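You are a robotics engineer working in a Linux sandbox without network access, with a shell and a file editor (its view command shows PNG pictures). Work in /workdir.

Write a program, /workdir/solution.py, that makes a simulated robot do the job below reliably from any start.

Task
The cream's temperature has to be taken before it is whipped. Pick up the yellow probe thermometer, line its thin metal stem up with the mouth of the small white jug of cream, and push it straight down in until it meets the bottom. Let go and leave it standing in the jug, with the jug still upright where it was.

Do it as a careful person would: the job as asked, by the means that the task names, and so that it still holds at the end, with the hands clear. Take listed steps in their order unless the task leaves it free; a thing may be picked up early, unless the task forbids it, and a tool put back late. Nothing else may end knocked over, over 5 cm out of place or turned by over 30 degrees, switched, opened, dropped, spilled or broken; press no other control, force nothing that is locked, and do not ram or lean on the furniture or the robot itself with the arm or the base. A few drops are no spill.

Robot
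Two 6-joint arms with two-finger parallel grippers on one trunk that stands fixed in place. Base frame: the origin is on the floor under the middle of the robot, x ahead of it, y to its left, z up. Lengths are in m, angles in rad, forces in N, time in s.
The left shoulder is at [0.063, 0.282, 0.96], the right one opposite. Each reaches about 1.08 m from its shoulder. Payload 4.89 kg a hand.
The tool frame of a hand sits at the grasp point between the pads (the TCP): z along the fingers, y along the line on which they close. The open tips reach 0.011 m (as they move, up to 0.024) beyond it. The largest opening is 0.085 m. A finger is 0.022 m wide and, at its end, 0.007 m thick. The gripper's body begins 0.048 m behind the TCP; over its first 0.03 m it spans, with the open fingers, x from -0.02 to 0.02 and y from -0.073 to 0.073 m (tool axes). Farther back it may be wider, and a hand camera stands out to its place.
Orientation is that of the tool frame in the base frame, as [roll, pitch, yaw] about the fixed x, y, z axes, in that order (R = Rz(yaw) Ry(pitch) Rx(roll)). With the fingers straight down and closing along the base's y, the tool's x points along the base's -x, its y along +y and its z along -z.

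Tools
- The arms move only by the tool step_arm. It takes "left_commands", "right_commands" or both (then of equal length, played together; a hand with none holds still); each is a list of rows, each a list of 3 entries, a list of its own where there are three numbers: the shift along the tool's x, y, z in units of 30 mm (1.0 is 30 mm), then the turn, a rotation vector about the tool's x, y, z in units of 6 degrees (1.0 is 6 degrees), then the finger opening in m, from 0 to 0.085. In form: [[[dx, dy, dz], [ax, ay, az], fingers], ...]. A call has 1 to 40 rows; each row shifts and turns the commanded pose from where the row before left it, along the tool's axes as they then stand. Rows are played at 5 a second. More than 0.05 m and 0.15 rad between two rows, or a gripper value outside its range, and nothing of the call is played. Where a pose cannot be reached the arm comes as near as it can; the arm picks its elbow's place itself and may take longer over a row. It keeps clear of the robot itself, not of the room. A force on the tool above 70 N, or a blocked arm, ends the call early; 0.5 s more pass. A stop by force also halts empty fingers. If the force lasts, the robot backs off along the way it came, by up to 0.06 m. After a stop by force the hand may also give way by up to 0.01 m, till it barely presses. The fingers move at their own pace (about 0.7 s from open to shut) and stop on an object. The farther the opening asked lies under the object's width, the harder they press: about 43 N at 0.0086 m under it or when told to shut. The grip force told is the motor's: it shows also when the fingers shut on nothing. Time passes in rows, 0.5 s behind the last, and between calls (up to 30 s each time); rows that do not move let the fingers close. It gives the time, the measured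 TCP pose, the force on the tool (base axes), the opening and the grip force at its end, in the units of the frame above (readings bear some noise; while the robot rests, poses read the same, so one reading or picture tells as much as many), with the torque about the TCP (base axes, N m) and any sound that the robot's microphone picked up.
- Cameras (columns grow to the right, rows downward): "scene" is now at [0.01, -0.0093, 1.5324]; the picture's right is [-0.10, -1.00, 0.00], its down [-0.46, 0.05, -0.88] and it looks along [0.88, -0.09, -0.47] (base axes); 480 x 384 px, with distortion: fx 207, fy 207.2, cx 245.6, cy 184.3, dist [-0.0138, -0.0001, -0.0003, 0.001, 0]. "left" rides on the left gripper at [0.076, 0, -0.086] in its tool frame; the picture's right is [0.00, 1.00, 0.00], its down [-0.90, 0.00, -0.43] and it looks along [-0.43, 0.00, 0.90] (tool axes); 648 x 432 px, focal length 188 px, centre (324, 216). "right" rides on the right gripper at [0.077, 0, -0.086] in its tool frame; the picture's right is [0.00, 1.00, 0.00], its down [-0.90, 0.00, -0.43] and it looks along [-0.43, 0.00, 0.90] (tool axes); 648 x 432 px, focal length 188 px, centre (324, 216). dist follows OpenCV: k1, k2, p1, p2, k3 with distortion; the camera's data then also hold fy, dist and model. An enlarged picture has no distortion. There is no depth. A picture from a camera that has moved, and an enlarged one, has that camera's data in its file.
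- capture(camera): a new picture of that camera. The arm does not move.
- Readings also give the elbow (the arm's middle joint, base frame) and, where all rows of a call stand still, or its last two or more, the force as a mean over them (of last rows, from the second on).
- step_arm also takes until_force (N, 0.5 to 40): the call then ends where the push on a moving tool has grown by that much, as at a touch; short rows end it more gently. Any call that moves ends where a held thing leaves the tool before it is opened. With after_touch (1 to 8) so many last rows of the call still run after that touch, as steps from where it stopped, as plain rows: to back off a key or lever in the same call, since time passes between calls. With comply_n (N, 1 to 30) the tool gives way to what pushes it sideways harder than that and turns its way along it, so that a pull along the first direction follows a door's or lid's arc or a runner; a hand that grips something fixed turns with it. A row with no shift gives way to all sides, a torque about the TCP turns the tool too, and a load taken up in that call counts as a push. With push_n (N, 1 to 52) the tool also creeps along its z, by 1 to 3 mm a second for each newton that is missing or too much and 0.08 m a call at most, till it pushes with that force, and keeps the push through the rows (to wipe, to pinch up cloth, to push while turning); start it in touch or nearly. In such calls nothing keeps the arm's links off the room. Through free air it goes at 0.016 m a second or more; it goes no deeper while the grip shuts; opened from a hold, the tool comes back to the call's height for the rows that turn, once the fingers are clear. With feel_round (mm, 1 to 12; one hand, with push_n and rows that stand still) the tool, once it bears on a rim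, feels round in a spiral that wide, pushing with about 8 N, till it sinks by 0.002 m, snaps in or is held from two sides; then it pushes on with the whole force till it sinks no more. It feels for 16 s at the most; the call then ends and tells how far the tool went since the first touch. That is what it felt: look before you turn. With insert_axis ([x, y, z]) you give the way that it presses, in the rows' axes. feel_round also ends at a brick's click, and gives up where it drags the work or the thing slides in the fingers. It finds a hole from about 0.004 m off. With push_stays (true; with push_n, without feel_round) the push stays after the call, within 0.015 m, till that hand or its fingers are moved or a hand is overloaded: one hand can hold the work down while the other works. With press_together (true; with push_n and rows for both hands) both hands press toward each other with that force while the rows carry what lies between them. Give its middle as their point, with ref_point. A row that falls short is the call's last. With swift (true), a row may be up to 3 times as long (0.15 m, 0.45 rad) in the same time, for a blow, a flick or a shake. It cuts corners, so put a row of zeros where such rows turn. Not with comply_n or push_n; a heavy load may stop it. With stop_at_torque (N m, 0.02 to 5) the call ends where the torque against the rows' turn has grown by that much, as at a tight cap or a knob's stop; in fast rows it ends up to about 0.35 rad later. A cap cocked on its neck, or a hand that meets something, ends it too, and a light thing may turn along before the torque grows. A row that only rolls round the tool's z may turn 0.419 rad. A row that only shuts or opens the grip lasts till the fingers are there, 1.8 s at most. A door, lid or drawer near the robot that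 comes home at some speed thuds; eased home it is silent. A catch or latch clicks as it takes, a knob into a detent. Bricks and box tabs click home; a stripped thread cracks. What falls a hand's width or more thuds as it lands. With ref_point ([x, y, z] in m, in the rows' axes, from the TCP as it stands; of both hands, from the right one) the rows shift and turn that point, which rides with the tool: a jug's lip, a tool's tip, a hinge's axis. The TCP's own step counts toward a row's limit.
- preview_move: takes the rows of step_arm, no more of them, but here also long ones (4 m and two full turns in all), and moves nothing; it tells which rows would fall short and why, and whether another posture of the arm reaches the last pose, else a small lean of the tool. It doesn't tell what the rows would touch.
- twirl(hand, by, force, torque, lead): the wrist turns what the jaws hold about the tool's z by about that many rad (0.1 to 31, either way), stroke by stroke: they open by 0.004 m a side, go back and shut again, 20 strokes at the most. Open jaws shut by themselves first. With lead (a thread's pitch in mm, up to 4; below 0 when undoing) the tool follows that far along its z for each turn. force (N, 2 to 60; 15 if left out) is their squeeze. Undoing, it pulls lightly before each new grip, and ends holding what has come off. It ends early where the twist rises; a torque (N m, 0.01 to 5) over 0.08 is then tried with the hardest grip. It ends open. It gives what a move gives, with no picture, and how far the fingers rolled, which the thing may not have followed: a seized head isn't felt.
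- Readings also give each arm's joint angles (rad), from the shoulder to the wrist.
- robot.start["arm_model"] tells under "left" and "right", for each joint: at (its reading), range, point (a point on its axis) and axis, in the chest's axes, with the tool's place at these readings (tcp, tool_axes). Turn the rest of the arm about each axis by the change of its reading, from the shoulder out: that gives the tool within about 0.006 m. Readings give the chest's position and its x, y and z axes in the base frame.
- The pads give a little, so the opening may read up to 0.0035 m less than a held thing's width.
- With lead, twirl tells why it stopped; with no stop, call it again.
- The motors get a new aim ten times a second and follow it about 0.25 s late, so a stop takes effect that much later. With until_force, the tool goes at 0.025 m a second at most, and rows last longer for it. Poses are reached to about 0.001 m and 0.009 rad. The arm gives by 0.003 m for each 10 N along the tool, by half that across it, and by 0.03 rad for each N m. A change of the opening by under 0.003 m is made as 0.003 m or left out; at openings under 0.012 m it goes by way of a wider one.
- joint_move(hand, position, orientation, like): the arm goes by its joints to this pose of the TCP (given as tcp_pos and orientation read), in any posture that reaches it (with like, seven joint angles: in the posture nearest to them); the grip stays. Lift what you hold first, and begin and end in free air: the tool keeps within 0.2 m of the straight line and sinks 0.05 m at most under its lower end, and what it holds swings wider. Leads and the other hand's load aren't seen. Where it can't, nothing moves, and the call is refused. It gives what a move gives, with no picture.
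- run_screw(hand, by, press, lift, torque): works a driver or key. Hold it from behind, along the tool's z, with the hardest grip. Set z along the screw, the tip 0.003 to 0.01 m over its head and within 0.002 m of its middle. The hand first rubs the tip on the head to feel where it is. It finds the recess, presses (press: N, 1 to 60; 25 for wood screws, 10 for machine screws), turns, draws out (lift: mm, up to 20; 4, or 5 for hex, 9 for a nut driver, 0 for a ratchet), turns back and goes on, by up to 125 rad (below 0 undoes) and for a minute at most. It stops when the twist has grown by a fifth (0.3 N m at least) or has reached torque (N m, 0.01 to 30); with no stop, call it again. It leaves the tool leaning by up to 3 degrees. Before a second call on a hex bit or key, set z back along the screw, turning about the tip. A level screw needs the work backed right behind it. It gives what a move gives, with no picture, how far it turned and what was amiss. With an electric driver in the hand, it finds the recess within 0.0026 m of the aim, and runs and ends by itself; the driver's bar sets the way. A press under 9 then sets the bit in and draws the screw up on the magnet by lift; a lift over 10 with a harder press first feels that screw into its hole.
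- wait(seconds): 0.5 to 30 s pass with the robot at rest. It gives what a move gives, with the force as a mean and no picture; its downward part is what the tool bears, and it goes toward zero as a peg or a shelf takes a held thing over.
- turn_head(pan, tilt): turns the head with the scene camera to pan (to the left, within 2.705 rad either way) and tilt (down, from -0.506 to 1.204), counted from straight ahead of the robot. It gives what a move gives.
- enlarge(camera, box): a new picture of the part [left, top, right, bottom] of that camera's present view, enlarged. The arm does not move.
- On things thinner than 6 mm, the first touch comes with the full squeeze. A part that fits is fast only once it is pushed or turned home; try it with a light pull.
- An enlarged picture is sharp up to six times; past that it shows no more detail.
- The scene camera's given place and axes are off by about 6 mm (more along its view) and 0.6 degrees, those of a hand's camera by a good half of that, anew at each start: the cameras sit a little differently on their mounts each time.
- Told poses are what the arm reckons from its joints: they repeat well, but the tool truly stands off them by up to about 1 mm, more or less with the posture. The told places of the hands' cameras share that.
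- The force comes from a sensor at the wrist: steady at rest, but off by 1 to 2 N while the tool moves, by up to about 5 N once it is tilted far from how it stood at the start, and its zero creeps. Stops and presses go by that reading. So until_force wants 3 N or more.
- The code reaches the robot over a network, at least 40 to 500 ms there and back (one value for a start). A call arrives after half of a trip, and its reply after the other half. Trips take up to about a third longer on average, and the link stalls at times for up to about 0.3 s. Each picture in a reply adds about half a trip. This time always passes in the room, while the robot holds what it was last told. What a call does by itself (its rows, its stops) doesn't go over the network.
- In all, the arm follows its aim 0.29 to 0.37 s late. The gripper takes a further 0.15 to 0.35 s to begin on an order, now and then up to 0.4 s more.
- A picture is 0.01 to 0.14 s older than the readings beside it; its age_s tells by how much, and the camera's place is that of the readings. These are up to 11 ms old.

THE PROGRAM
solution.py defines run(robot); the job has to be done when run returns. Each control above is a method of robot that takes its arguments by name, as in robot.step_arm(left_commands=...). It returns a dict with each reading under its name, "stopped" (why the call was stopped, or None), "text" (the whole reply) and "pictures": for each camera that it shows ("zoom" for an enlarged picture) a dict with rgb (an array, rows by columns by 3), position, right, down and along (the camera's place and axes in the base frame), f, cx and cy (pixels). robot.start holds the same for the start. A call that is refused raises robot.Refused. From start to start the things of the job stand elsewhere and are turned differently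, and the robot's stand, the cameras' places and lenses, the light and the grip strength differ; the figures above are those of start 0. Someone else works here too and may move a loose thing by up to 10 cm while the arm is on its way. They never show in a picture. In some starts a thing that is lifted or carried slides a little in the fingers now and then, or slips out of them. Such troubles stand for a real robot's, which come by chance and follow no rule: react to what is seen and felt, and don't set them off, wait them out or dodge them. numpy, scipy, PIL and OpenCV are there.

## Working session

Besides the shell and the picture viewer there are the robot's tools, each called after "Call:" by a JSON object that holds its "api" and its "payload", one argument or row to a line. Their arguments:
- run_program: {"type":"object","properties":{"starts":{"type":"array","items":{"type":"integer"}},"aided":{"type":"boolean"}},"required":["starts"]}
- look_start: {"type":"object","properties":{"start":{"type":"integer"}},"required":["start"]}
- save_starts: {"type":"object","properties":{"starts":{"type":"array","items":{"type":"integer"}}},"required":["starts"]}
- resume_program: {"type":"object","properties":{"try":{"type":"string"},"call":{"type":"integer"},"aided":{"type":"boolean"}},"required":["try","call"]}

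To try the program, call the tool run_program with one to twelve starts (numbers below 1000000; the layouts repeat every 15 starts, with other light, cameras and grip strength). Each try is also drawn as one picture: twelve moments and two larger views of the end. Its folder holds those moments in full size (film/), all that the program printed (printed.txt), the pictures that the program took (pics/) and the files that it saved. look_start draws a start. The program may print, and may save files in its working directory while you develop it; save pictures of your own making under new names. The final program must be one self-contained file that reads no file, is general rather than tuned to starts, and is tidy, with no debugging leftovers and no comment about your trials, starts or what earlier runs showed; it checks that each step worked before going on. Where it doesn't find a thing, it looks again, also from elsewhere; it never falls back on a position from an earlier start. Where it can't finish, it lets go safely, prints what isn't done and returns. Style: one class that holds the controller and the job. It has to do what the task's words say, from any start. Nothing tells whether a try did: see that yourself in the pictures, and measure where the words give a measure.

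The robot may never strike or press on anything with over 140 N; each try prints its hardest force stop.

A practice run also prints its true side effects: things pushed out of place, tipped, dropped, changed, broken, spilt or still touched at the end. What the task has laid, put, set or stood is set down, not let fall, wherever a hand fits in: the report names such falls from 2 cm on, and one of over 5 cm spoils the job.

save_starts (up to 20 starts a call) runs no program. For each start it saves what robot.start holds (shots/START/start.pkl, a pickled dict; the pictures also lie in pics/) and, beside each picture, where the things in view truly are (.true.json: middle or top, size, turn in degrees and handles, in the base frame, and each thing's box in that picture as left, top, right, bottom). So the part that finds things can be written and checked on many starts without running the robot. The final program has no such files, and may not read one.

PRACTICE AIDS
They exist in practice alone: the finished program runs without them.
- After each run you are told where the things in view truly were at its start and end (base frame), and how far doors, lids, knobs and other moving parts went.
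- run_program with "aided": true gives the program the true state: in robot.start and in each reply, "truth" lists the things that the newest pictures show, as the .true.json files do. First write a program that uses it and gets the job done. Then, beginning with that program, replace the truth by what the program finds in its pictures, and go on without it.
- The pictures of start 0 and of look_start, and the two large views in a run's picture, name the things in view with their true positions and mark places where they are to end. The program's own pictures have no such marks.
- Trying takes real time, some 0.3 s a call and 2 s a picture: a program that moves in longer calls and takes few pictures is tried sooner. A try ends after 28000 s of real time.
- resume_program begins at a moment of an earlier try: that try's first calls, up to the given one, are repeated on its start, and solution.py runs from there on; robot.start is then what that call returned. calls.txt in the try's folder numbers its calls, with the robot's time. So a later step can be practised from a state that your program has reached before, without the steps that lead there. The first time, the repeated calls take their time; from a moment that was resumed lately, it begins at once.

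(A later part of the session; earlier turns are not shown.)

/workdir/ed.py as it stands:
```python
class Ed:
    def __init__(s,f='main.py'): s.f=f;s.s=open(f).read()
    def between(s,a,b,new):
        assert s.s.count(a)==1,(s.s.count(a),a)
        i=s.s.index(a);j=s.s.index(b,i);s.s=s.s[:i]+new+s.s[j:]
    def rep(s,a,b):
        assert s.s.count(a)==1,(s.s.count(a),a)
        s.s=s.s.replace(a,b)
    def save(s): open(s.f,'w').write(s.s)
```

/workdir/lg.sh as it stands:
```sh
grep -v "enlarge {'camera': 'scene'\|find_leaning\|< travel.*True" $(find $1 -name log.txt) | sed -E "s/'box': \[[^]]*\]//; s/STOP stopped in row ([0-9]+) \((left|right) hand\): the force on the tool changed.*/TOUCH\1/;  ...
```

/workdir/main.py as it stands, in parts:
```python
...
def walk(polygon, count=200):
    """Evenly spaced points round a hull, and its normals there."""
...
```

```bash
cd /workdir && sh lg.sh runs/027_start12 200 | sed -n 20,130p
```

```text
    < find_rim ((0.0430, 0.1100), [0.8617 0.1575 0.98  ]) = ([0.8577 0.1632 0.98  ], 0.9110)  
    < find_rim ((0.0340, 0.0950), [0.95  0.05  0.965]) = ([ 1.0402 -0.285   0.965 ], 0.7565)  
    < find_rim ((0.1150, 0.1670), [ 0.9   -0.45   1.037]) = ([ 0.8292 -0.4802  1.037 ], 0.6404)  
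  < measure_jug  = None (1.3s) 
  > measure_probe ()
    #11 t=24.1 left 22 rows -> [0.3792 0.4276 1.2005] F[-0.1 -0.4 -0.3] op 0.0851 
    #12 t=29.6 right 21 rows -> [ 0.8639 -0.2671  1.0569] F[-0.1  0.4  2.2] op 0.0851 
    #13 enlarge right TH [0.851, -0.276, 0.882] yaw 158.0 tilt 0 ft [0.87, 0.894]
    < find_lying  = (P[0.9101 -0.2984 0.8820|x -0.926 0.377 0.000|z 0.00 0.00 1.00], 0.9325)  
    < find_lying  = (P[0.8678 -0.3278 0.8820|x -0.079 0.997 0.000|z 0.00 0.00 1.00], 0.2923)  
    < find_lying  = (P[0.9106 -0.2985 0.8820|x -0.925 0.381 0.000|z 0.00 0.00 1.00], 0.9854)  
    < find_lying  = (P[0.9101 -0.2986 0.8820|x -0.915 0.403 0.000|z 0.00 0.00 1.00], 0.9130)  
    < stem_sign  = 1.0580  
    < find_rim ((0.0340, 0.0950), [ 1.0402 -0.285   0.965 ]) = ([ 1.0468 -0.2879  0.965 ], 0.7579)  
  < measure_probe  = None (0.9s) 
< take_stock  = False (3.9s) 
< plan_grasp  = (right, P[0.0287 0.0000 0.0391|x -0.819 -0.000 -0.574|z 0.57 -0.00 -0.82], False)  
> pick_up (right, P[0.0287 0.0000 0.0391|x -0.819 -0.000 -0.574|z 0.57 -0.00 -0.82], False)
  #14 t=40.1 right 40 rows -> [ 0.8314 -0.2648  0.955 ] F[0.8 0.3 2.5] op 0.0552 
  #15 enlarge right TH [0.851, -0.276, 0.882] yaw 158.0 tilt 0 ft [0.87, 0.894]
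  < find_lying  = (P[0.9148 -0.3016 0.8820|x -0.928 0.374 0.000|z 0.00 0.00 1.00], 0.9006)  
  < find_lying  = (P[0.8669 -0.3865 0.8820|x -0.007 1.000 0.000|z 0.00 0.00 1.00], 0.1457)  
  < find_lying  = (P[0.9147 -0.3015 0.8820|x -0.927 0.375 0.000|z 0.00 0.00 1.00], 0.9273)  
  < find_lying  = (P[0.9158 -0.4191 0.8820|x 0.694 0.720 0.000|z 0.00 0.00 1.00], 0.2531)  
  < find_lying  = (P[0.9153 -0.3018 0.8820|x -0.928 0.372 0.000|z 0.00 0.00 1.00], 0.9653)  
  < stem_sign  = 1.6268  
  #16 t=42.2 right 1 rows -> [ 0.8411 -0.272   0.946 ] F[0.5 0.6 2.5] op 0.0552 
  #17 t=45.4 right 10 rows -> [ 0.8699 -0.2833  0.9021] F[0.7 0.8 2.7] op 0.0552 
  #18 t=47.8 right 11 rows -> [ 0.8716 -0.2843  0.8929] F[-0.2  0.3  3.8] op 0.0552 TOUCH8
  #19 t=49.1 right 2 rows -> [ 0.8723 -0.2848  0.8974] F[0.1 1.5 2.8] op 0.0552 
  < feel_counter  = True  
  #20 enlarge right TH [0.841, -0.208, 0.882] yaw 155.0 tilt 0 ft [0.87, 0.894]
  #21 t=51.4 right 4 rows -> [ 0.8345 -0.27    0.955 ] F[0.7 0.3 2.7] op 0.0552 
< pick_up  = False (0.7s) 
> take_stock ()
  #22 t=59.4 right 34 rows -> [ 0.3816 -0.4297  1.2023] F[-0.5 -0.4 -0.1] op 0.0851 
  #23 capture {'camera': 'scene'} TH [0.841, -0.208, 0.882] yaw 155.0 tilt 0 ft [0.87, 0.894]
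  < find_rim ((0.0430, 0.1100), [0.93 0.1  0.98]) = ([0.8571 0.1629 0.98  ], 0.8554)  
  < find_rim ((0.0340, 0.0950), [0.95  0.05  0.965]) = ([ 1.04  -0.284  0.965], 0.7572)  
  < find_rim ((0.1150, 0.1670), [ 0.9   -0.45   1.037]) = ([ 0.8291 -0.4807  1.037 ], 0.5834)  
  < find_lying  = (P[0.8956 -0.2304 0.8820|x -0.904 0.427 0.000|z 0.00 0.00 1.00], 0.9476)  
  < find_lying  = (P[0.8966 -0.2304 0.8820|x -0.908 0.419 0.000|z 0.00 0.00 1.00], 0.9845)  
  < find_lying  = (P[0.8928 -0.2284 0.8820|x -0.924 0.382 0.000|z 0.00 0.00 1.00], 0.8985)  
  < stem_sign  = 0.6300  
  > measure_probe ()
    #28 t=69.1 right 22 rows -> [ 0.8627 -0.2392  1.0251] F[0.  0.4 2.8] op 0.0851 
    #29 enlarge right TH [0.841, -0.208, 0.882] yaw 155.0 tilt 0 ft [0.87, 0.894] ; JUG [0.86, 0.163, 0.874]
    < find_lying  = (P[0.8974 -0.2350 0.8820|x -0.903 0.430 0.000|z 0.00 0.00 1.00], 0.9459)  
    < find_lying  = (P[0.8984 -0.2350 0.8820|x -0.904 0.427 0.000|z 0.00 0.00 1.00], 0.9855)  
    < find_lying  = (P[0.8994 -0.2340 0.8820|x -0.928 0.373 0.000|z 0.00 0.00 1.00], 0.9224)  
    < stem_sign  = 1.1930  
    < find_rim ((0.0340, 0.0950), [ 1.04  -0.284  0.965]) = ([ 1.0512 -0.2903  0.965 ], 0.5669)  
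  < measure_probe  = None  
< take_stock  = False (2.3s) 
< plan_grasp  = (right, P[0.0329 0.0000 0.0288|x -0.940 -0.000 -0.342|z 0.34 -0.00 -0.94], False)  
> pick_up (right, P[0.0329 0.0000 0.0288|x -0.940 -0.000 -0.342|z 0.34 -0.00 -0.94], False)
  #30 t=77.6 right 31 rows -> [ 0.8402 -0.2075  0.9633] F[-0.2  0.2  1.6] op 0.0552 
  #31 enlarge right TH [0.841, -0.208, 0.882] yaw 155.0 tilt 0 ft [0.87, 0.894]
  < find_lying  = (P[0.9025 -0.2372 0.8820|x -0.906 0.422 0.000|z 0.00 0.00 1.00], 0.9070)  
  < find_lying  = (P[0.9020 -0.2367 0.8820|x -0.904 0.428 0.000|z 0.00 0.00 1.00], 0.9357)  
  < find_lying  = (P[0.9022 -0.2368 0.8820|x -0.904 0.427 0.000|z 0.00 0.00 1.00], 0.9368)  
  < stem_sign  = 0.8124  
  #32 t=79.4 right 1 rows -> [ 0.8468 -0.2106  0.9544] F[-0.6  0.1  1.9] op 0.0552 
  #33 t=82.6 right 10 rows -> [ 0.8636 -0.2183  0.9029] F[-0.2  0.2  2. ] op 0.0552 
  #34 t=85.1 right 11 rows -> [ 0.8653 -0.219   0.8925] F[-0.5  0.3  2. ] op 0.0552 TOUCH8
  #35 t=86.4 right 2 rows -> [ 0.865  -0.2192  0.8976] F[0.  0.2 1.3] op 0.0552 
  < feel_counter  = True  
  #36 enlarge right TH [0.841, -0.208, 0.882] yaw 155.0 tilt 0 ft [0.87, 0.894]
  #37 t=89.1 right 3 rows -> [ 0.865  -0.2192  0.8976] F[-0.4  0.4  1.8] op 0.0240 
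  #38 t=91.3 right 6 rows -> [ 0.8645 -0.2193  0.9675] F[-0.1  0.4  0.5] op 0.0240 
  #39 enlarge right TH [0.841, -0.208, 0.952] yaw 155.0 tilt 0 ft [0.94, 0.964]
  #40 enlarge right TH [0.841, -0.208, 0.952] yaw 155.0 tilt 0 ft [0.94, 0.964]
  < seen_grip  = P[0.0343 0.0005 0.0274|x -0.941 0.000 -0.340|z 0.34 -0.00 -0.94]  
  < check_grip  = True  grip P[0.0343 0.0005 0.0274|x -0.941 0.000 -0.340|z 0.34 -0.00 -0.94]
< pick_up  = True (0.8s) 
> lay_down (((0.7323, left, P[0.0299 -0.0000 0.0170|x 0.996 -0.000 0.087|z 0.09 0.00 -1.00]), (0.6001, left, P[0.0199 -0.0000 0.0162|x 0.996 -0.000 0.087|z 0.09 0.00 -1.00]), (0.9720, left, P[0.0293 -
  #41 t=97.4 right 20 rows -> [ 0.7926 -0.1684  0.9667] F[-0.3 -0.2  0. ] op 0.0000 STOP stopped in row 17 (right hand): the held thing left the tool; the commanded pose is now th
  < travel (right, P[0.7753 -0.1642 0.9661|x -0.470 -0.814 0.340|z -0.17 -0.29 -0.94]) = False  
  #42 t=99.5 right 3 rows -> [ 0.7927 -0.1685  0.9666] F[-0.3  0.  -0.1] op 0.0552 
  #43 t=101.9 right 7 rows -> [ 0.7988 -0.1497  1.033 ] F[ 0.1 -0.2  0.1] op 0.0552 
  < check_grip  = False  grip None
< lay_down  = None  
> take_stock ()
  #44 t=107.6 right 23 rows -> [ 0.3796 -0.4291  1.2001] F[0.6 0.1 0.2] op 0.0851 
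  #45 capture {'camera': 'scene'} TH [0.824, -0.129, 0.882] yaw 54.0 tilt 90 ft [0.87, 0.894]
  < find_rim ((0.0430, 0.1100), [0.93 0.1  0.98]) = ([0.8573 0.163  0.98  ], 0.8682)  
  < find_rim ((0.0340, 0.0950), [0.95  0.05  0.965]) = ([ 1.0399 -0.2838  0.965 ], 0.7580)  
  < find_rim ((0.1150, 0.1670), [ 0.9   -0.45   1.037]) = ([ 0.8291 -0.4807  1.037 ], 0.5879)  
  < find_lying  = (P[0.7796 -0.1777 0.8820|x 0.582 0.813 0.000|z 0.00 0.00 1.00], 0.9259)  
  < find_lying  = (P[0.7802 -0.1779 0.8820|x 0.587 0.809 0.000|z 0.00 0.00 1.00], 0.9682)  
  < find_lying  = (P[0.7741 -0.1714 0.8820|x 0.387 0.922 0.000|z 0.00 0.00 1.00], 0.8916)  
  < find_lying  = (P[0.7787 -0.1781 0.8820|x 0.596 0.803 0.000|z 0.00 0.00 1.00], 0.9595)  
  < stem_sign  = 1.3976  
  > measure_probe ()
    #50 t=117.3 right 22 rows -> [ 0.8177 -0.1652  1.0217] F[-0.3 -0.1  0.2] op 0.0851 
    #51 enlarge right TH [0.824, -0.129, 0.882] yaw 54.0 tilt 90 ft [0.87, 0.894] ; JUG [0.86, 0.163, 0.874]
    < find_lying  = (P[0.7827 -0.1843 0.8820|x 0.583 0.812 0.000|z 0.00 0.00 1.00], 0.8787)  
    < find_lying  = (P[0.7831 -0.1841 0.8820|x 0.585 0.811 0.000|z 0.00 0.00 1.00], 0.9285)  
    < find_lying  = (P[0.7634 -0.2113 0.8820|x 0.579 0.816 0.000|z 0.00 0.00 1.00], 0.4236)  
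    < find_lying  = (P[0.7830 -0.1837 0.8820|x 0.585 0.811 0.000|z 0.00 0.00 1.00], 0.9223)  
    < stem_sign  = 2.2022  
    < find_rim ((0.0340, 0.0950), [ 1.0399 -0.2838  0.965 ]) = ([ 1.015  -0.2775  0.965 ], 0.2031)  
  < measure_probe  = None  
< take_stock  = False (2.3s) 
< plan_grasp  = (right, P[0.0260 -0.0000 0.0333|x 0.866 -0.000 0.500|z 0.50 0.00 -0.87], True)  
> pick_up (right, P[0.0260 -0.0000 0.0333|x 0.866 -0.000 0.500|z 0.50 0.00 -0.87], True)
  #52 t=125.8 right 31 rows -> [ 0.7396 -0.2447  0.9587] F[ 0.9 -0.1  1.7] op 0.0552 
  #53 enlarge right TH [0.824, -0.129, 0.882] yaw 54.0 tilt 90 ft [0.87, 0.894]
  < find_lying  = (P[0.7864 -0.1822 0.8820|x 0.582 0.813 0.000|z 0.00 0.00 1.00], 0.8971)  
  < find_lying  = (P[0.7763 -0.1960 0.8820|x 0.579 0.815 0.000|z 0.00 0.00 1.00], 0.6112)  
  < find_lying  = (P[0.7867 -0.1816 0.8820|x 0.583 0.813 0.000|z 0.00 0.00 1.00], 0.9279)  
```

```bash
cd /workdir && for d in runs/027_start*; do echo "== $d"; sh lg.sh $d 220 | awk '/> push_in/{p=1} p{print} /< push_in/{p=0}' | grep "find_rim\|JUG\|TOUCH" | cut -c1-170; sh lg.sh $d 220 | awk '/> line_up/{p=1} p{print} /< line_up/{p=0}' | grep "find_rim" | tail -1; done
```

```text
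== runs/027_start0
  #37 t=59.4 right 14 rows -> [0.6969 0.2624 1.1004] F[ 1.4 -0.4 -0.2] op 0.0241 TOUCH11
  #38 enlarge right TH [0.703, 0.275, 1.004] yaw 145.0 tilt 90 ft [0.874, 1.134] ; JUG [0.7, 0.273, 0.874]
  #39 enlarge right TH [0.703, 0.275, 1.004] yaw 145.0 tilt 90 ft [0.874, 1.134] ; JUG [0.7, 0.273, 0.874]
  #40 enlarge right TH [0.703, 0.275, 1.004] yaw 145.0 tilt 90 ft [0.874, 1.134] ; JUG [0.7, 0.273, 0.874]
  < find_rim ((0.0430, 0.1100), [0.7034 0.2749 0.98  ]) = ([0.7013 0.2733 0.98  ], 0.3949)  
  < find_rim ((0.0430, 0.1100), [0.7043 0.2747 0.98  ]) = ([0.7046 0.2747 0.98  ], 0.8297)  
== runs/027_start12
  #96 t=209.2 right 14 rows -> [0.8439 0.1521 1.0996] F[0.9 0.  4.5] op 0.0240 TOUCH12
  < find_rim ((0.0430, 0.1100), [0.8585 0.1621 0.98  ]) = ([0.8562 0.1598 0.98  ], 0.5384)  
  < find_rim ((0.0430, 0.1100), [0.8577 0.1632 0.98  ]) = ([0.8573 0.1635 0.98  ], 0.8488)  
== runs/027_start16
  #103 t=206.7 right 14 rows -> [0.789  0.1281 1.0943] F[0.6 1.2 1.6] op 0.0239 TOUCH11
  #104 enlarge right TH [0.801, 0.136, 1.004] yaw -153.0 tilt 90 ft [0.874, 1.134] ; JUG [0.801, 0.14, 0.874]
  #105 enlarge right TH [0.801, 0.136, 1.004] yaw -153.0 tilt 90 ft [0.874, 1.134] ; JUG [0.801, 0.14, 0.874]
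  #106 enlarge right TH [0.801, 0.136, 1.004] yaw -152.0 tilt 90 ft [0.874, 1.134] ; JUG [0.801, 0.14, 0.874]
  < find_rim ((0.0430, 0.1100), [0.8038 0.136  0.98  ]) = ([0.8008 0.1381 0.98  ], 0.7172)  
  < find_rim ((0.0430, 0.1100), [0.803  0.1365 0.98  ]) = ([0.8026 0.1355 0.98  ], 0.8422)  
== runs/027_start18
  #33 t=62.2 right 14 rows -> [0.8511 0.1203 1.0748] F[-2.3  0.   0.4] op 0.0239 TOUCH12
  < find_rim ((0.0430, 0.1100), [0.864  0.1271 0.98  ]) = ([0.8634 0.1225 0.98  ], 0.6340)  
  < find_rim ((0.0430, 0.1100), [0.8636 0.1274 0.98  ]) = ([0.8632 0.1267 0.98  ], 0.7842)  
== runs/027_start20
  #61 t=121.9 left 14 rows -> [0.7291 0.0041 1.0944] F[-1.   0.8  1.2] op 0.0239 TOUCH11
  #62 enlarge left TH [0.738, -0.01, 1.004] yaw -24.0 tilt 90 ft [0.874, 1.134] ; JUG [0.741, -0.009, 0.874]
  #63 enlarge left TH [0.738, -0.01, 1.004] yaw -25.0 tilt 90 ft [0.874, 1.134] ; JUG [0.741, -0.009, 0.874]
  #64 enlarge left TH [0.738, -0.01, 1.004] yaw -25.0 tilt 90 ft [0.874, 1.134] ; JUG [0.741, -0.009, 0.874]
  < find_rim ((0.0430, 0.1100), [ 0.7374 -0.0092  0.98  ]) = ([ 0.7397 -0.0076  0.98  ], 0.7229)  
  < find_rim ((0.0430, 0.1100), [ 0.7376 -0.0101  0.98  ]) = ([ 0.7404 -0.0091  0.98  ], 0.8026)  
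== runs/027_start22
  #102 t=203.7 left 14 rows -> [0.9535 0.2153 1.1025] F[-0.3  1.3  3.8] op 0.0240 TOUCH8
  #103 enlarge left TH [0.967, 0.208, 1.004] yaw 118.0 tilt 90 ft [0.874, 1.134] ; JUG [0.966, 0.21, 0.874]
  #104 enlarge left TH [0.967, 0.208, 1.004] yaw 118.0 tilt 90 ft [0.874, 1.134] ; JUG [0.966, 0.21, 0.874]
  #105 enlarge left TH [0.967, 0.208, 1.004] yaw 119.0 tilt 90 ft [0.874, 1.134] ; JUG [0.966, 0.21, 0.874]
  < find_rim ((0.0430, 0.1100), [0.9687 0.2083 0.98  ]) = ([0.965  0.2113 0.98  ], 0.7052)  
  < find_rim ((0.0430, 0.1100), [0.9668 0.2078 0.98  ]) = ([0.9671 0.2074 0.98  ], 0.8692)  
== runs/027_start26
  #62 t=146.9 left 14 rows -> [1.0005 0.144  1.1127] F[-0.1  0.6 -0.5] op 0.0239 TOUCH7
  #63 enlarge left TH [1.016, 0.14, 1.004] yaw 171.0 tilt 90 ft [0.874, 1.134] ; JUG [1.013, 0.143, 0.874]
  #64 enlarge left TH [1.016, 0.14, 1.004] yaw 168.0 tilt 90 ft [0.874, 1.134] ; JUG [1.013, 0.143, 0.874]
  #65 enlarge left TH [1.016, 0.14, 1.004] yaw 167.0 tilt 90 ft [0.874, 1.134] ; JUG [1.013, 0.143, 0.874]
  < find_rim ((0.0430, 0.1100), [1.0107 0.1405 0.98  ]) = ([1.0107 0.1421 0.98  ], 0.5991)  
  < find_rim ((0.0430, 0.1100), [1.0172 0.1389 0.98  ]) = ([1.0164 0.1389 0.98  ], 0.8418)  
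== runs/027_start3
  #79 t=156.2 right 14 rows -> [0.8495 0.1179 1.1062] F[ 2.3  2.4 -1. ] op 0.0239 TOUCH10
  #80 enlarge right TH [0.862, 0.126, 1.004] yaw -170.0 tilt 90 ft [0.874, 1.134] ; JUG [0.865, 0.125, 0.874]
  #81 enlarge right TH [0.862, 0.126, 1.004] yaw -169.0 tilt 90 ft [0.874, 1.134] ; JUG [0.865, 0.125, 0.874]
  #82 enlarge right TH [0.862, 0.126, 1.004] yaw -169.0 tilt 90 ft [0.874, 1.134] ; JUG [0.865, 0.125, 0.874]
  < find_rim ((0.0430, 0.1100), [0.8637 0.1256 0.98  ]) = ([0.8667 0.1223 0.98  ], 0.4734)  
  < find_rim ((0.0430, 0.1100), [0.8636 0.1265 0.98  ]) = ([0.862  0.1265 0.98  ], 0.7259)  
== runs/027_start4
  #59 t=123.3 right 14 rows -> [0.7878 0.2824 1.095 ] F[ 1.1 -1.  -1.6] op 0.0240 TOUCH10
  #60 enlarge right TH [0.798, 0.294, 1.004] yaw -52.0 tilt 90 ft [0.874, 1.134] ; JUG [0.799, 0.291, 0.874]
  #61 enlarge right TH [0.798, 0.294, 1.004] yaw -52.0 tilt 90 ft [0.874, 1.134] ; JUG [0.799, 0.291, 0.874]
  #62 enlarge right TH [0.798, 0.294, 1.004] yaw -53.0 tilt 90 ft [0.874, 1.134] ; JUG [0.799, 0.291, 0.874]
  < find_rim ((0.0430, 0.1100), [0.798  0.2927 0.98  ]) = ([0.7973 0.2888 0.98  ], 0.7309)  
  < find_rim ((0.0430, 0.1100), [0.7988 0.2921 0.98  ]) = ([0.7969 0.2914 0.98  ], 0.8558)  
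== runs/027_start7
  #56 t=119.7 left 14 rows -> [0.9476 0.2193 1.0985] F[-0.2  3.3 -1.5] op 0.0241 TOUCH13
  #57 enlarge left TH [0.961, 0.211, 1.004] yaw -68.0 tilt 90 ft [0.874, 1.134] ; JUG [0.966, 0.21, 0.874]
  #58 enlarge left TH [0.961, 0.211, 1.004] yaw -70.0 tilt 90 ft [0.874, 1.134] ; JUG [0.966, 0.21, 0.874]
  #59 enlarge left TH [0.961, 0.211, 1.004] yaw -71.0 tilt 90 ft [0.874, 1.134] ; JUG [0.966, 0.21, 0.874]
  < find_rim ((0.0430, 0.1100), [0.9604 0.2101 0.98  ]) = ([0.9668 0.2075 0.98  ], 0.5095)  
  < find_rim ((0.0430, 0.1100), [0.9611 0.211  0.98  ]) = ([0.9607 0.2111 0.98  ], 0.8780)  
```

```bash
cd /workdir && awk 'length>120{print FILENAME": "FNR": "length}' main.py; python3 -m pyflakes main.py 2>&1 | head; python3 - <<'EOF'
import ast,re
s=open('main.py').read(); t=ast.parse(s)
names=[n.name for n in ast.walk(t) if isinstance(n,ast.FunctionDef)]
for n in t.body:
    if isinstance(n,ast.Assign):
        names+=[x.id for tt in n.targets for x in ast.walk(tt) if isinstance(x,ast.Name)]
for n in names:
    if len(re.findall(r'\b'+n+r'\b',s))<2: print('unused',n)
# unused locals / args
for f in ast.walk(t):
    if isinstance(f,ast.FunctionDef):
        st={x.id for x in ast.walk(f) if isinstance(x,ast.Name) and isinstance(x.ctx,ast.Store)}|{a.arg for a in f.args.args}
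        ld={x.id for x in ast.walk(f) if isinstance(x,ast.Name) and isinstance(x.ctx,ast.Load)}
        u=st-ld-{'_'}
        if u: print(f.name,u)
        mod={n.name for n in t.body if isinstance(n,ast.FunctionDef)}
        if st&mod: print('shadow',f.name,st&mod)
print(re.findall(r'.*(?:truth|open\(|pickle|print\(|trial|start \d).*',s))
EOF
```

```text
python3.13: No module named pyflakes
unused __init__
shadow clearance {'outside'}
upright {'self'}
['            print("Done: the thermometer stands on the bottom of the jug, resting against its rim.")', '            print(f"Not done: the thermometer was not left standing in the jug as asked ({trouble}).")']
```

```bash
cd /workdir && python3 - <<'EOF'
from ed import Ed
e=Ed()
e.rep('''            outside = np.hypot(np.maximum(aside, 0), np.maximum(above, 0))
            room = np.minimum(room, np.where(outside > 0, outside, np.maximum(aside, above)))''','''            apart = np.hypot(np.maximum(aside, 0), np.maximum(above, 0))
            room = np.minimum(room, np.where(apart > 0, apart, np.maximum(aside, above)))''')
e.rep('''    def upright(self, tip, heading):''','''    @staticmethod
    def upright(tip, heading):''')
e.save()
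EOF
cp main.py main_v7.py; cp main.py solution.py; python3 -c "import solution"; OMP_NUM_THREADS=1 python3 plan_test.py | head -3
```

```text
0 right tilt 5 along -0.031 way 1 ease 0.64 push 0.83 255 180 0.4
1 right tilt -30 along 0.021 way -1 ease 0.55 RELAY 0.89 at [ 0.798 -0.2  ] 90 -> right tilt 12 along -0.023 way 1 True push 1.00 218 180 1.3
2 right tilt 5 along -0.021 way 1 ease 0.76 push 0.66 262 180 0.4
```

Call:
{"api": "run_program", "payload": {
  "starts": [101,102,103,104,105,106,107,108,109,110,111,112]
}}

```text
start 101: the program ran to its end; ended at 237 s after 124 calls; force stops 0; side effects: none; picture: runs/028_start101/film.png
truly, at the start (base frame, m): probe thermometer middle [0.837, -0.09, 0.882], turned -144.0 degrees; cream jug top [1.013, 0.143, 0.874], turned -121.0 degrees; cream whipper whisk middle [0.801, -0.428, 1.192], turned to 0.0 degrees (shut 0.0, open 360.0); whipper bowl middle [0.843, -0.443, 0.969], turned -90.0 degrees
truly, at the end (base frame, m): probe thermometer middle [0.991, 0.111, 0.982], turned 56.0 degrees; cream jug top [1.014, 0.144, 0.874], turned -122.0 degrees; cream whipper whisk middle [0.801, -0.428, 1.192], turned to 0.0 degrees (shut 0.0, open 360.0)
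truly, parts that move: cream whipper whisk turns from 0 (shut) to 360 (open) degrees: 0 at the start, 0 to 0 on the way, 0 at the end
Done: the thermometer stands on the bottom of the jug, resting against its rim.

start 102: the program ran to its end; ended at 220 s after 110 calls; force stops 0; side effects: none; picture: runs/028_start102/film.png
truly, at the start (base frame, m): probe thermometer middle [0.851, -0.276, 0.882], turned 158.0 degrees; cream jug top [0.86, 0.163, 0.874], turned -139.0 degrees; cream whipper whisk middle [0.801, -0.478, 1.192], turned to 0.0 degrees (shut 0.0, open 360.0); whipper bowl middle [0.843, -0.493, 0.969], turned -90.0 degrees; cream whipper middle [0.895, -0.512, 0.987], turned -110.0 degrees; cream whipper head middle [0.972, -0.54, 1.239], turned to 55.0 degrees (shut 0.0, open 55.0)
truly, at the end (base frame, m): probe thermometer middle [0.894, 0.143, 0.983], turned 150.0 degrees; cream jug top [0.86, 0.163, 0.874], turned -139.0 degrees; cream whipper whisk middle [0.801, -0.478, 1.192], turned to 0.0 degrees (shut 0.0, open 360.0)
truly, parts that move: cream whipper whisk turns from 0 (shut) to 360 (open) degrees: 0 at the start, 0 to 0 on the way, 0 at the end; cream whipper head turns from 0 (shut) to 55 (open) degrees: 55 at the start, 55 to 55 on the way, 55 at the end
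Done: the thermometer stands on the bottom of the jug, resting against its rim.

start 103: the program ran to its end; ended at 108 s after 54 calls; force stops 0; side effects: none; picture: runs/028_start103/film.png
truly, at the start (base frame, m): probe thermometer middle [0.864, -0.105, 0.882], turned -14.0 degrees; cream jug top [1.04, 0.272, 0.874], turned 144.0 degrees; cream whipper whisk middle [0.801, -0.478, 1.192], turned to 0.0 degrees (shut 0.0, open 360.0)
truly, at the end (base frame, m): probe thermometer middle [1.024, 0.237, 0.982], turned 73.0 degrees; cream jug top [1.041, 0.274, 0.874], turned 143.0 degrees; cream whipper whisk middle [0.801, -0.478, 1.192], turned to 0.0 degrees (shut 0.0, open 360.0)
truly, parts that move: cream whipper whisk turns from 0 (shut) to 360 (open) degrees: 0 at the start, 0 to 0 on the way, 0 at the end
Done: the thermometer stands on the bottom of the jug, resting against its rim.

start 104: the program ran to its end; ended at 174 s after 78 calls; force stops 0; side effects: none; picture: runs/028_start104/film.png
truly, at the start (base frame, m): probe thermometer middle [0.84, -0.276, 0.882], turned 17.0 degrees; cream jug top [1.091, 0.298, 0.874], turned 161.0 degrees
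truly, at the end (base frame, m): probe thermometer middle [1.082, 0.262, 0.983], turned 82.0 degrees; cream jug top [1.091, 0.301, 0.874], turned 161.0 degrees
truly, parts that move: cream whipper whisk turns from 0 (shut) to 360 (open) degrees: 0 at the start, 0 to 0 on the way, 0 at the end; cream whipper head turns from 0 (shut) to 55 (open) degrees: 55 at the start, 55 to 55 on the way, 55 at the end
Done: the thermometer stands on the bottom of the jug, resting against its rim.

start 105: the program ran to its end; ended at 161 s after 90 calls; force stops 0; side effects: none; picture: runs/028_start105/film.png
truly, at the start (base frame, m): probe thermometer middle [0.811, -0.224, 0.882], turned -122.0 degrees; cream jug top [0.7, 0.273, 0.874], turned -122.0 degrees; jug of cream middle [0.712, 0.292, 0.925], turned -122.0 degrees; cream whipper whisk middle [0.801, -0.478, 1.192], turned to 0.0 degrees (shut 0.0, open 360.0); whipper bowl middle [0.843, -0.493, 0.969], turned -90.0 degrees
truly, at the end (base frame, m): probe thermometer middle [0.687, 0.235, 0.983], turned 75.0 degrees; cream jug top [0.7, 0.273, 0.874], turned -122.0 degrees; cream whipper whisk middle [0.801, -0.478, 1.192], turned to 0.0 degrees (shut 0.0, open 360.0)
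truly, parts that move: cream whipper whisk turns from 0 (shut) to 360 (open) degrees: 0 at the start, 0 to 0 on the way, 0 at the end; cream whipper head turns from 0 (shut) to 55 (open) degrees: 55 at the start, 55 to 55 on the way, 55 at the end
Done: the thermometer stands on the bottom of the jug, resting against its rim.

start 106: the program ran to its end; ended at 159 s after 78 calls; force stops 0; side effects: none; picture: runs/028_start106/film.png
truly, at the start (base frame, m): probe thermometer middle [0.902, 0.005, 0.882], turned 175.0 degrees; cream jug top [0.801, 0.14, 0.874], turned 137.0 degrees; cream whipper whisk middle [0.851, -0.478, 1.192], turned to 0.0 degrees (shut 0.0, open 360.0); jug of cream middle [0.818, 0.124, 0.925], turned 137.0 degrees; whipper bowl middle [0.893, -0.493, 0.969], turned -90.0 degrees
truly, at the end (base frame, m): probe thermometer middle [0.769, 0.122, 0.982], turned 37.0 degrees; cream jug top [0.803, 0.142, 0.874], turned 136.0 degrees
truly, parts that move: cream whipper whisk turns from 0 (shut) to 360 (open) degrees: 0 at the start, 0 to 0 on the way, 0 at the end
Done: the thermometer stands on the bottom of the jug, resting against its rim.

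start 107: the program ran to its end; ended at 92 s after 53 calls; force stops 0; side effects: none; picture: runs/028_start107/film.png
truly, at the start (base frame, m): probe thermometer middle [0.761, -0.113, 0.882], turned -125.0 degrees; cream jug top [0.704, 0.249, 0.874], turned 147.0 degrees; jug of cream middle [0.723, 0.236, 0.925], turned 147.0 degrees; cream whipper whisk middle [0.751, -0.528, 1.192], turned to 0.0 degrees (shut 0.0, open 360.0)
truly, at the end (base frame, m): probe thermometer middle [0.732, 0.278, 0.983], turned -135.0 degrees; cream jug top [0.704, 0.249, 0.874], turned 147.0 degrees; cream whipper whisk middle [0.751, -0.528, 1.192], turned to 0.0 degrees (shut 0.0, open 360.0)
truly, parts that move: cream whipper whisk turns from 0 (shut) to 360 (open) degrees: 0 at the start, 0 to 0 on the way, 0 at the end
Done: the thermometer stands on the bottom of the jug, resting against its rim.

start 108: the program ran to its end; ended at 164 s after 88 calls; force stops 0; side effects: none; picture: runs/028_start108/film.png
truly, at the start (base frame, m): probe thermometer middle [0.755, -0.072, 0.882], turned -86.0 degrees; cream jug top [0.865, 0.125, 0.874], turned -107.0 degrees; jug of cream middle [0.872, 0.147, 0.925], turned -107.0 degrees
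truly, at the end (base frame, m): probe thermometer middle [0.881, 0.095, 0.982], turned 123.0 degrees; cream jug top [0.862, 0.13, 0.874], turned -108.0 degrees
Done: the thermometer stands on the bottom of the jug, resting against its rim.

start 109: the program ran to its end; ended at 98 s after 51 calls; force stops 0; side effects: none; picture: runs/028_start109/film.png
truly, at the start (base frame, m): probe thermometer middle [0.857, 0.043, 0.882], turned 108.0 degrees; cream jug top [0.799, 0.291, 0.874], turned 28.0 degrees; jug of cream middle [0.779, 0.28, 0.925], turned 28.0 degrees; cream whipper whisk middle [0.751, -0.478, 1.192], turned to 0.0 degrees (shut 0.0, open 360.0); whipper bowl middle [0.793, -0.493, 0.969], turned -90.0 degrees
truly, at the end (base frame, m): probe thermometer middle [0.826, 0.264, 0.983], turned 135.0 degrees; cream jug top [0.797, 0.292, 0.874], turned 26.0 degrees; cream whipper whisk middle [0.751, -0.478, 1.192], turned to 0.0 degrees (shut 0.0, open 360.0)
truly, parts that move: cream whipper whisk turns from 0 (shut) to 360 (open) degrees: 0 at the start, 0 to 0 on the way, 0 at the end
Done: the thermometer stands on the bottom of the jug, resting against its rim.

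start 110: the program ran to its end; ended at 691 s after 242 calls; force stops 0; side effects: none; picture: runs/028_start110/film.png
truly, at the start (base frame, m): probe thermometer middle [0.945, -0.091, 0.882], turned -63.0 degrees; cream jug top [0.741, -0.009, 0.874], turned -131.0 degrees; jug of cream middle [0.756, 0.008, 0.925], turned -131.0 degrees; cream whipper whisk middle [0.851, -0.428, 1.192], turned to 0.0 degrees (shut 0.0, open 360.0); whipper bowl middle [0.893, -0.443, 0.969], turned -90.0 degrees
truly, at the end (base frame, m): probe thermometer middle [0.708, -0.031, 0.983], turned 30.0 degrees; cream jug top [0.741, -0.009, 0.874], turned -131.0 degrees
truly, parts that move: cream whipper whisk turns from 0 (shut) to 360 (open) degrees: 0 at the start, 0 to 0 on the way, 0 at the end; cream whipper head turns from 0 (shut) to 55 (open) degrees: 55 at the start, 55 to 55 on the way, 55 at the end
Not done: the thermometer was not left standing in the jug as asked (the thermometer was not found).

start 111: the program ran to its end; ended at 90 s after 53 calls; force stops 0; side effects: none; picture: runs/028_start111/film.png
truly, at the start (base frame, m): probe thermometer middle [0.935, -0.229, 0.882], turned -57.0 degrees; cream jug top [0.786, 0.258, 0.874], turned -134.0 degrees; jug of cream middle [0.802, 0.274, 0.925], turned -134.0 degrees
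truly, at the end (base frame, m): probe thermometer middle [0.807, 0.225, 0.982], turned 129.0 degrees; cream jug top [0.786, 0.258, 0.874], turned -134.0 degrees
truly, parts that move: cream whipper whisk turns from 0 (shut) to 360 (open) degrees: 0 at the start, 0 to 0 on the way, 0 at the end; cream whipper head turns from 0 (shut) to 55 (open) degrees: 55 at the start, 55 to 55 on the way, 55 at the end
Done: the thermometer stands on the bottom of the jug, resting against its rim.

start 112: the program ran to its end; ended at 205 s after 97 calls; force stops 0; side effects: none; picture: runs/028_start112/film.png
truly, at the start (base frame, m): probe thermometer middle [0.79, 0.155, 0.882], turned -115.0 degrees; cream jug top [0.966, 0.21, 0.874], turned -52.0 degrees; cream whipper whisk middle [0.801, -0.428, 1.192], turned to 0.0 degrees (shut 0.0, open 360.0)
truly, at the end (base frame, m): probe thermometer middle [0.943, 0.178, 0.982], turned 57.0 degrees; cream jug top [0.967, 0.211, 0.874], turned -52.0 degrees; cream whipper whisk middle [0.801, -0.428, 1.192], turned to 0.0 degrees (shut 0.0, open 360.0)
truly, parts that move: cream whipper whisk turns from 0 (shut) to 360 (open) degrees: 0 at the start, 0 to 0 on the way, 0 at the end
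Done: the thermometer stands on the bottom of the jug, resting against its rim.
```

View /workdir/runs/028_start110/film.png

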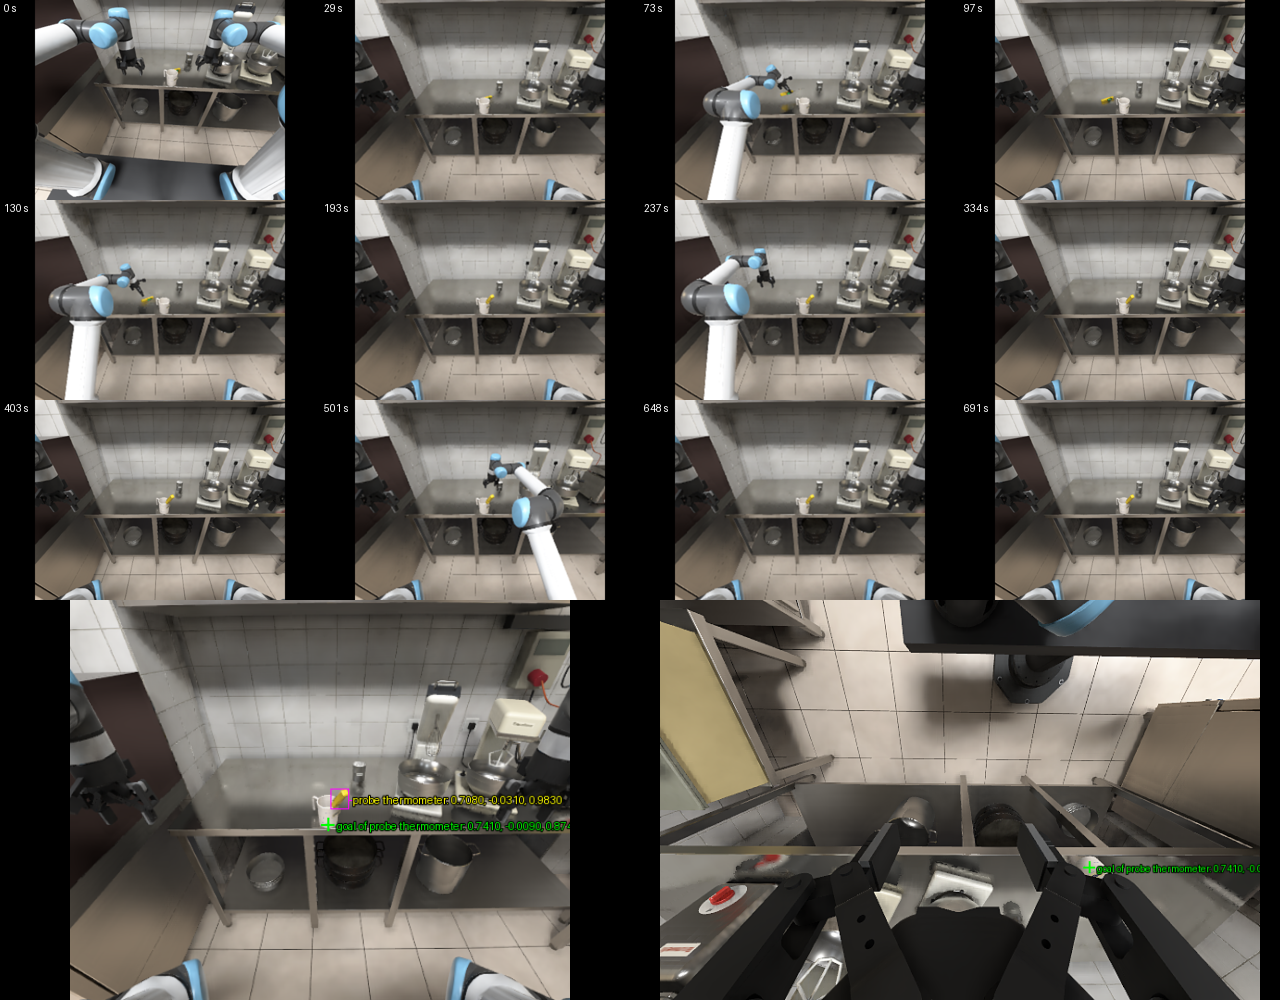

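```bash
cd /workdir && ls runs/028_start110 runs/028_start110/pics | tr '\n' ' ' | cut -c1-3000; echo; cut -c1-170 runs/028_start110/calls.txt | head -130
```

```text
runs/028_start110: calls.txt film film.png pics printed.txt solution.py  runs/028_start110/pics: 000_left.json 000_left.png 000_right.json 000_right.png 000_scene.json 000_scene.png 005_scene.json 005_scene.png 006_zoom.json 006_zoom.png 007_zoom.json 007_zoom.png 008_zoom.json 008_zoom.png 009_zoom.json 009_zoom.png 012_zoom.json 012_zoom.png 014_zoom.json 014_zoom.png 019_zoom.json 019_zoom.png 024_zoom.json 024_zoom.png 030_zoom.json 030_zoom.png 034_zoom.json 034_zoom.png 035_zoom.json 035_zoom.png 038_zoom.json 038_zoom.png 039_zoom.json 039_zoom.png 050_scene.json 050_scene.png 051_zoom.json 051_zoom.png 052_zoom.json 052_zoom.png 053_zoom.json 053_zoom.png 054_zoom.json 054_zoom.png 057_zoom.json 057_zoom.png 062_zoom.json 062_zoom.png 065_zoom.json 065_zoom.png 071_zoom.json 071_zoom.png 073_zoom.json 073_zoom.png 074_zoom.json 074_zoom.png 077_zoom.json 077_zoom.png 078_zoom.json 078_zoom.png 079_zoom.json 079_zoom.png 082_zoom.json 082_zoom.png 083_zoom.json 083_zoom.png 084_zoom.json 084_zoom.png 088_zoom.json 088_zoom.png 089_zoom.json 089_zoom.png 090_zoom.json 090_zoom.png 101_scene.json 101_scene.png 102_zoom.json 102_zoom.png 103_zoom.json 103_zoom.png 104_zoom.json 104_zoom.png 105_zoom.json 105_zoom.png 107_zoom.json 107_zoom.png 110_zoom.json 110_zoom.png 114_zoom.json 114_zoom.png 116_zoom.json 116_zoom.png 120_zoom.json 120_zoom.png 122_zoom.json 122_zoom.png 126_zoom.json 126_zoom.png 128_scene.json 128_scene.png 129_zoom.json 129_zoom.png 130_zoom.json 130_zoom.png 131_zoom.json 131_zoom.png 132_zoom.json 132_zoom.png 134_zoom.json 134_zoom.png 136_zoom.json 136_zoom.png 140_zoom.json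 140_zoom.png 142_zoom.json 142_zoom.png 146_zoom.json 146_zoom.png 148_zoom.json 148_zoom.png 152_zoom.json 152_zoom.png 154_scene.json 154_scene.png 155_zoom.json 155_zoom.png 156_zoom.json 156_zoom.png 157_zoom.json 157_zoom.png 158_zoom.json 158_zoom.png 160_zoom.json 160_zoom.png 162_zoom.json 162_zoom.png 166_zoom.json 166_zoom.png 168_zoom.json 168_zoom.png 172_zoom.json 172_zoom.png 174_zoom.json 174_zoom.png 177_zoom.json 177_zoom.png 180_scene.json 180_scene.png 181_zoom.json 181_zoom.png 182_zoom.json 182_zoom.png 183_zoom.json 183_zoom.png 184_zoom.json 184_zoom.png 186_zoom.json 186_zoom.png 188_zoom.json 188_zoom.png 192_zoom.json 192_zoom.png 194_zoom.json 194_zoom.png 197_zoom.json 197_zoom.png 199_zoom.json 199_zoom.png 203_zoom.json 203_zoom.png 205_scene.json 205_scene.png 206_zoom.json 206_zoom.png 207_zoom.json 207_zoom.png 208_zoom.json 208_zoom.png 209_zoom.json 209_zoom.png 211_zoom.json 211_zoom.png 213_zoom.json 213_zoom.png 217_zoom.json 217_zoom.png 219_zoom.json 219_zoom.png 222_zoom.json 222_zoom.png 224_zoom.json 224_zoom.png 228_zoom.json 228_zoom.png 230_scene.json 230_scene.png 231_zoom.json 231_zoom.png 232_zoom.json 232_zoom.png 233_zoom.json 233_zoom.png 234_zoom.json 234_zoom.png 236_zoom.json 236_zoom.png 238_zoom.json 238_zoom.png 241_zoom.json 241_zoom.png 244_zoom.json 244_zoom.png 247_zoom.json 247_zoo

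1 1.4 s turn_head
2 4.4 s step_arm
3 7.6 s step_arm
4 8.0 s capture
5 8.5 s enlarge
6 9.1 s enlarge
7 9.6 s enlarge
8 10.2 s enlarge
9 17.0 s step_arm
10 17.3 s enlarge
11 21.4 s step_arm
12 21.7 s enlarge
13 29.0 s step_arm
14 36.2 s step_arm
15 36.6 s enlarge
16 44.5 s step_arm
17 52.7 s step_arm
18 53.1 s enlarge
19 54.7 s step_arm
20 58.0 s step_arm
21 60.7 s step_arm
22 62.1 s step_arm
23 62.5 s enlarge
24 64.9 s step_arm
25 67.1 s step_arm
26 67.6 s enlarge
27 68.2 s enlarge
28 72.8 s step_arm
29 73.1 s enlarge
30 73.7 s enlarge
31 75.6 s step_arm
32 80.6 s step_arm
33 82.9 s step_arm
34 84.9 s step_arm
35 87.0 s step_arm
36 89.4 s step_arm
37 96.9 s step_arm
38 97.3 s capture
39 97.9 s enlarge
40 98.4 s enlarge
41 98.9 s enlarge
42 99.6 s enlarge
43 107.4 s step_arm
44 107.8 s enlarge
45 115.0 s step_arm
46 121.5 s step_arm
47 121.9 s enlarge
48 129.7 s step_arm
49 130.2 s enlarge
50 131.7 s step_arm
51 134.9 s step_arm
52 137.7 s step_arm
53 139.2 s step_arm
54 139.5 s enlarge
55 142.0 s step_arm
56 142.4 s enlarge
57 143.0 s enlarge
58 145.6 s step_arm
59 146.0 s enlarge
60 146.6 s enlarge
61 147.3 s enlarge
62 156.5 s step_arm
63 156.9 s enlarge
64 157.5 s enlarge
65 158.3 s enlarge
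66 164.4 s step_arm
67 167.3 s step_arm
68 167.7 s enlarge
69 168.3 s enlarge
70 169.0 s enlarge
71 171.4 s step_arm
72 172.7 s step_arm
73 178.3 s step_arm
74 180.3 s step_arm
75 182.1 s step_arm
76 184.1 s step_arm
77 186.7 s step_arm
78 193.0 s step_arm
79 193.4 s capture
80 193.9 s enlarge
81 194.4 s enlarge
82 194.9 s enlarge
83 195.5 s enlarge
84 202.1 s step_arm
85 202.5 s enlarge
86 206.7 s step_arm
87 207.1 s enlarge
88 214.5 s step_arm
89 221.4 s step_arm
90 221.8 s enlarge
91 224.3 s step_arm
92 224.7 s enlarge
93 231.5 s step_arm
94 237.2 s step_arm
95 237.6 s enlarge
96 241.6 s step_arm
97 241.9 s enlarge
98 249.4 s step_arm
99 256.1 s step_arm
100 256.4 s enlarge
101 263.3 s step_arm
102 263.7 s capture
103 264.2 s enlarge
104 264.7 s enlarge
105 265.3 s enlarge
106 265.9 s enlarge
107 272.6 s step_arm
108 273.0 s enlarge
109 277.0 s step_arm
110 277.4 s enlarge
111 285.0 s step_arm
112 291.7 s step_arm
113 292.1 s enlarge
114 294.4 s step_arm
115 294.8 s enlarge
116 301.6 s step_arm
117 307.2 s step_arm
118 307.6 s enlarge
119 311.6 s step_arm
120 311.9 s enlarge
121 319.3 s step_arm
122 326.1 s step_arm
123 326.4 s enlarge
124 333.3 s step_arm
125 333.7 s capture
126 334.3 s enlarge
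127 334.9 s enlarge
128 335.4 s enlarge
129 336.1 s enlarge
130 342.5 s step_arm
```

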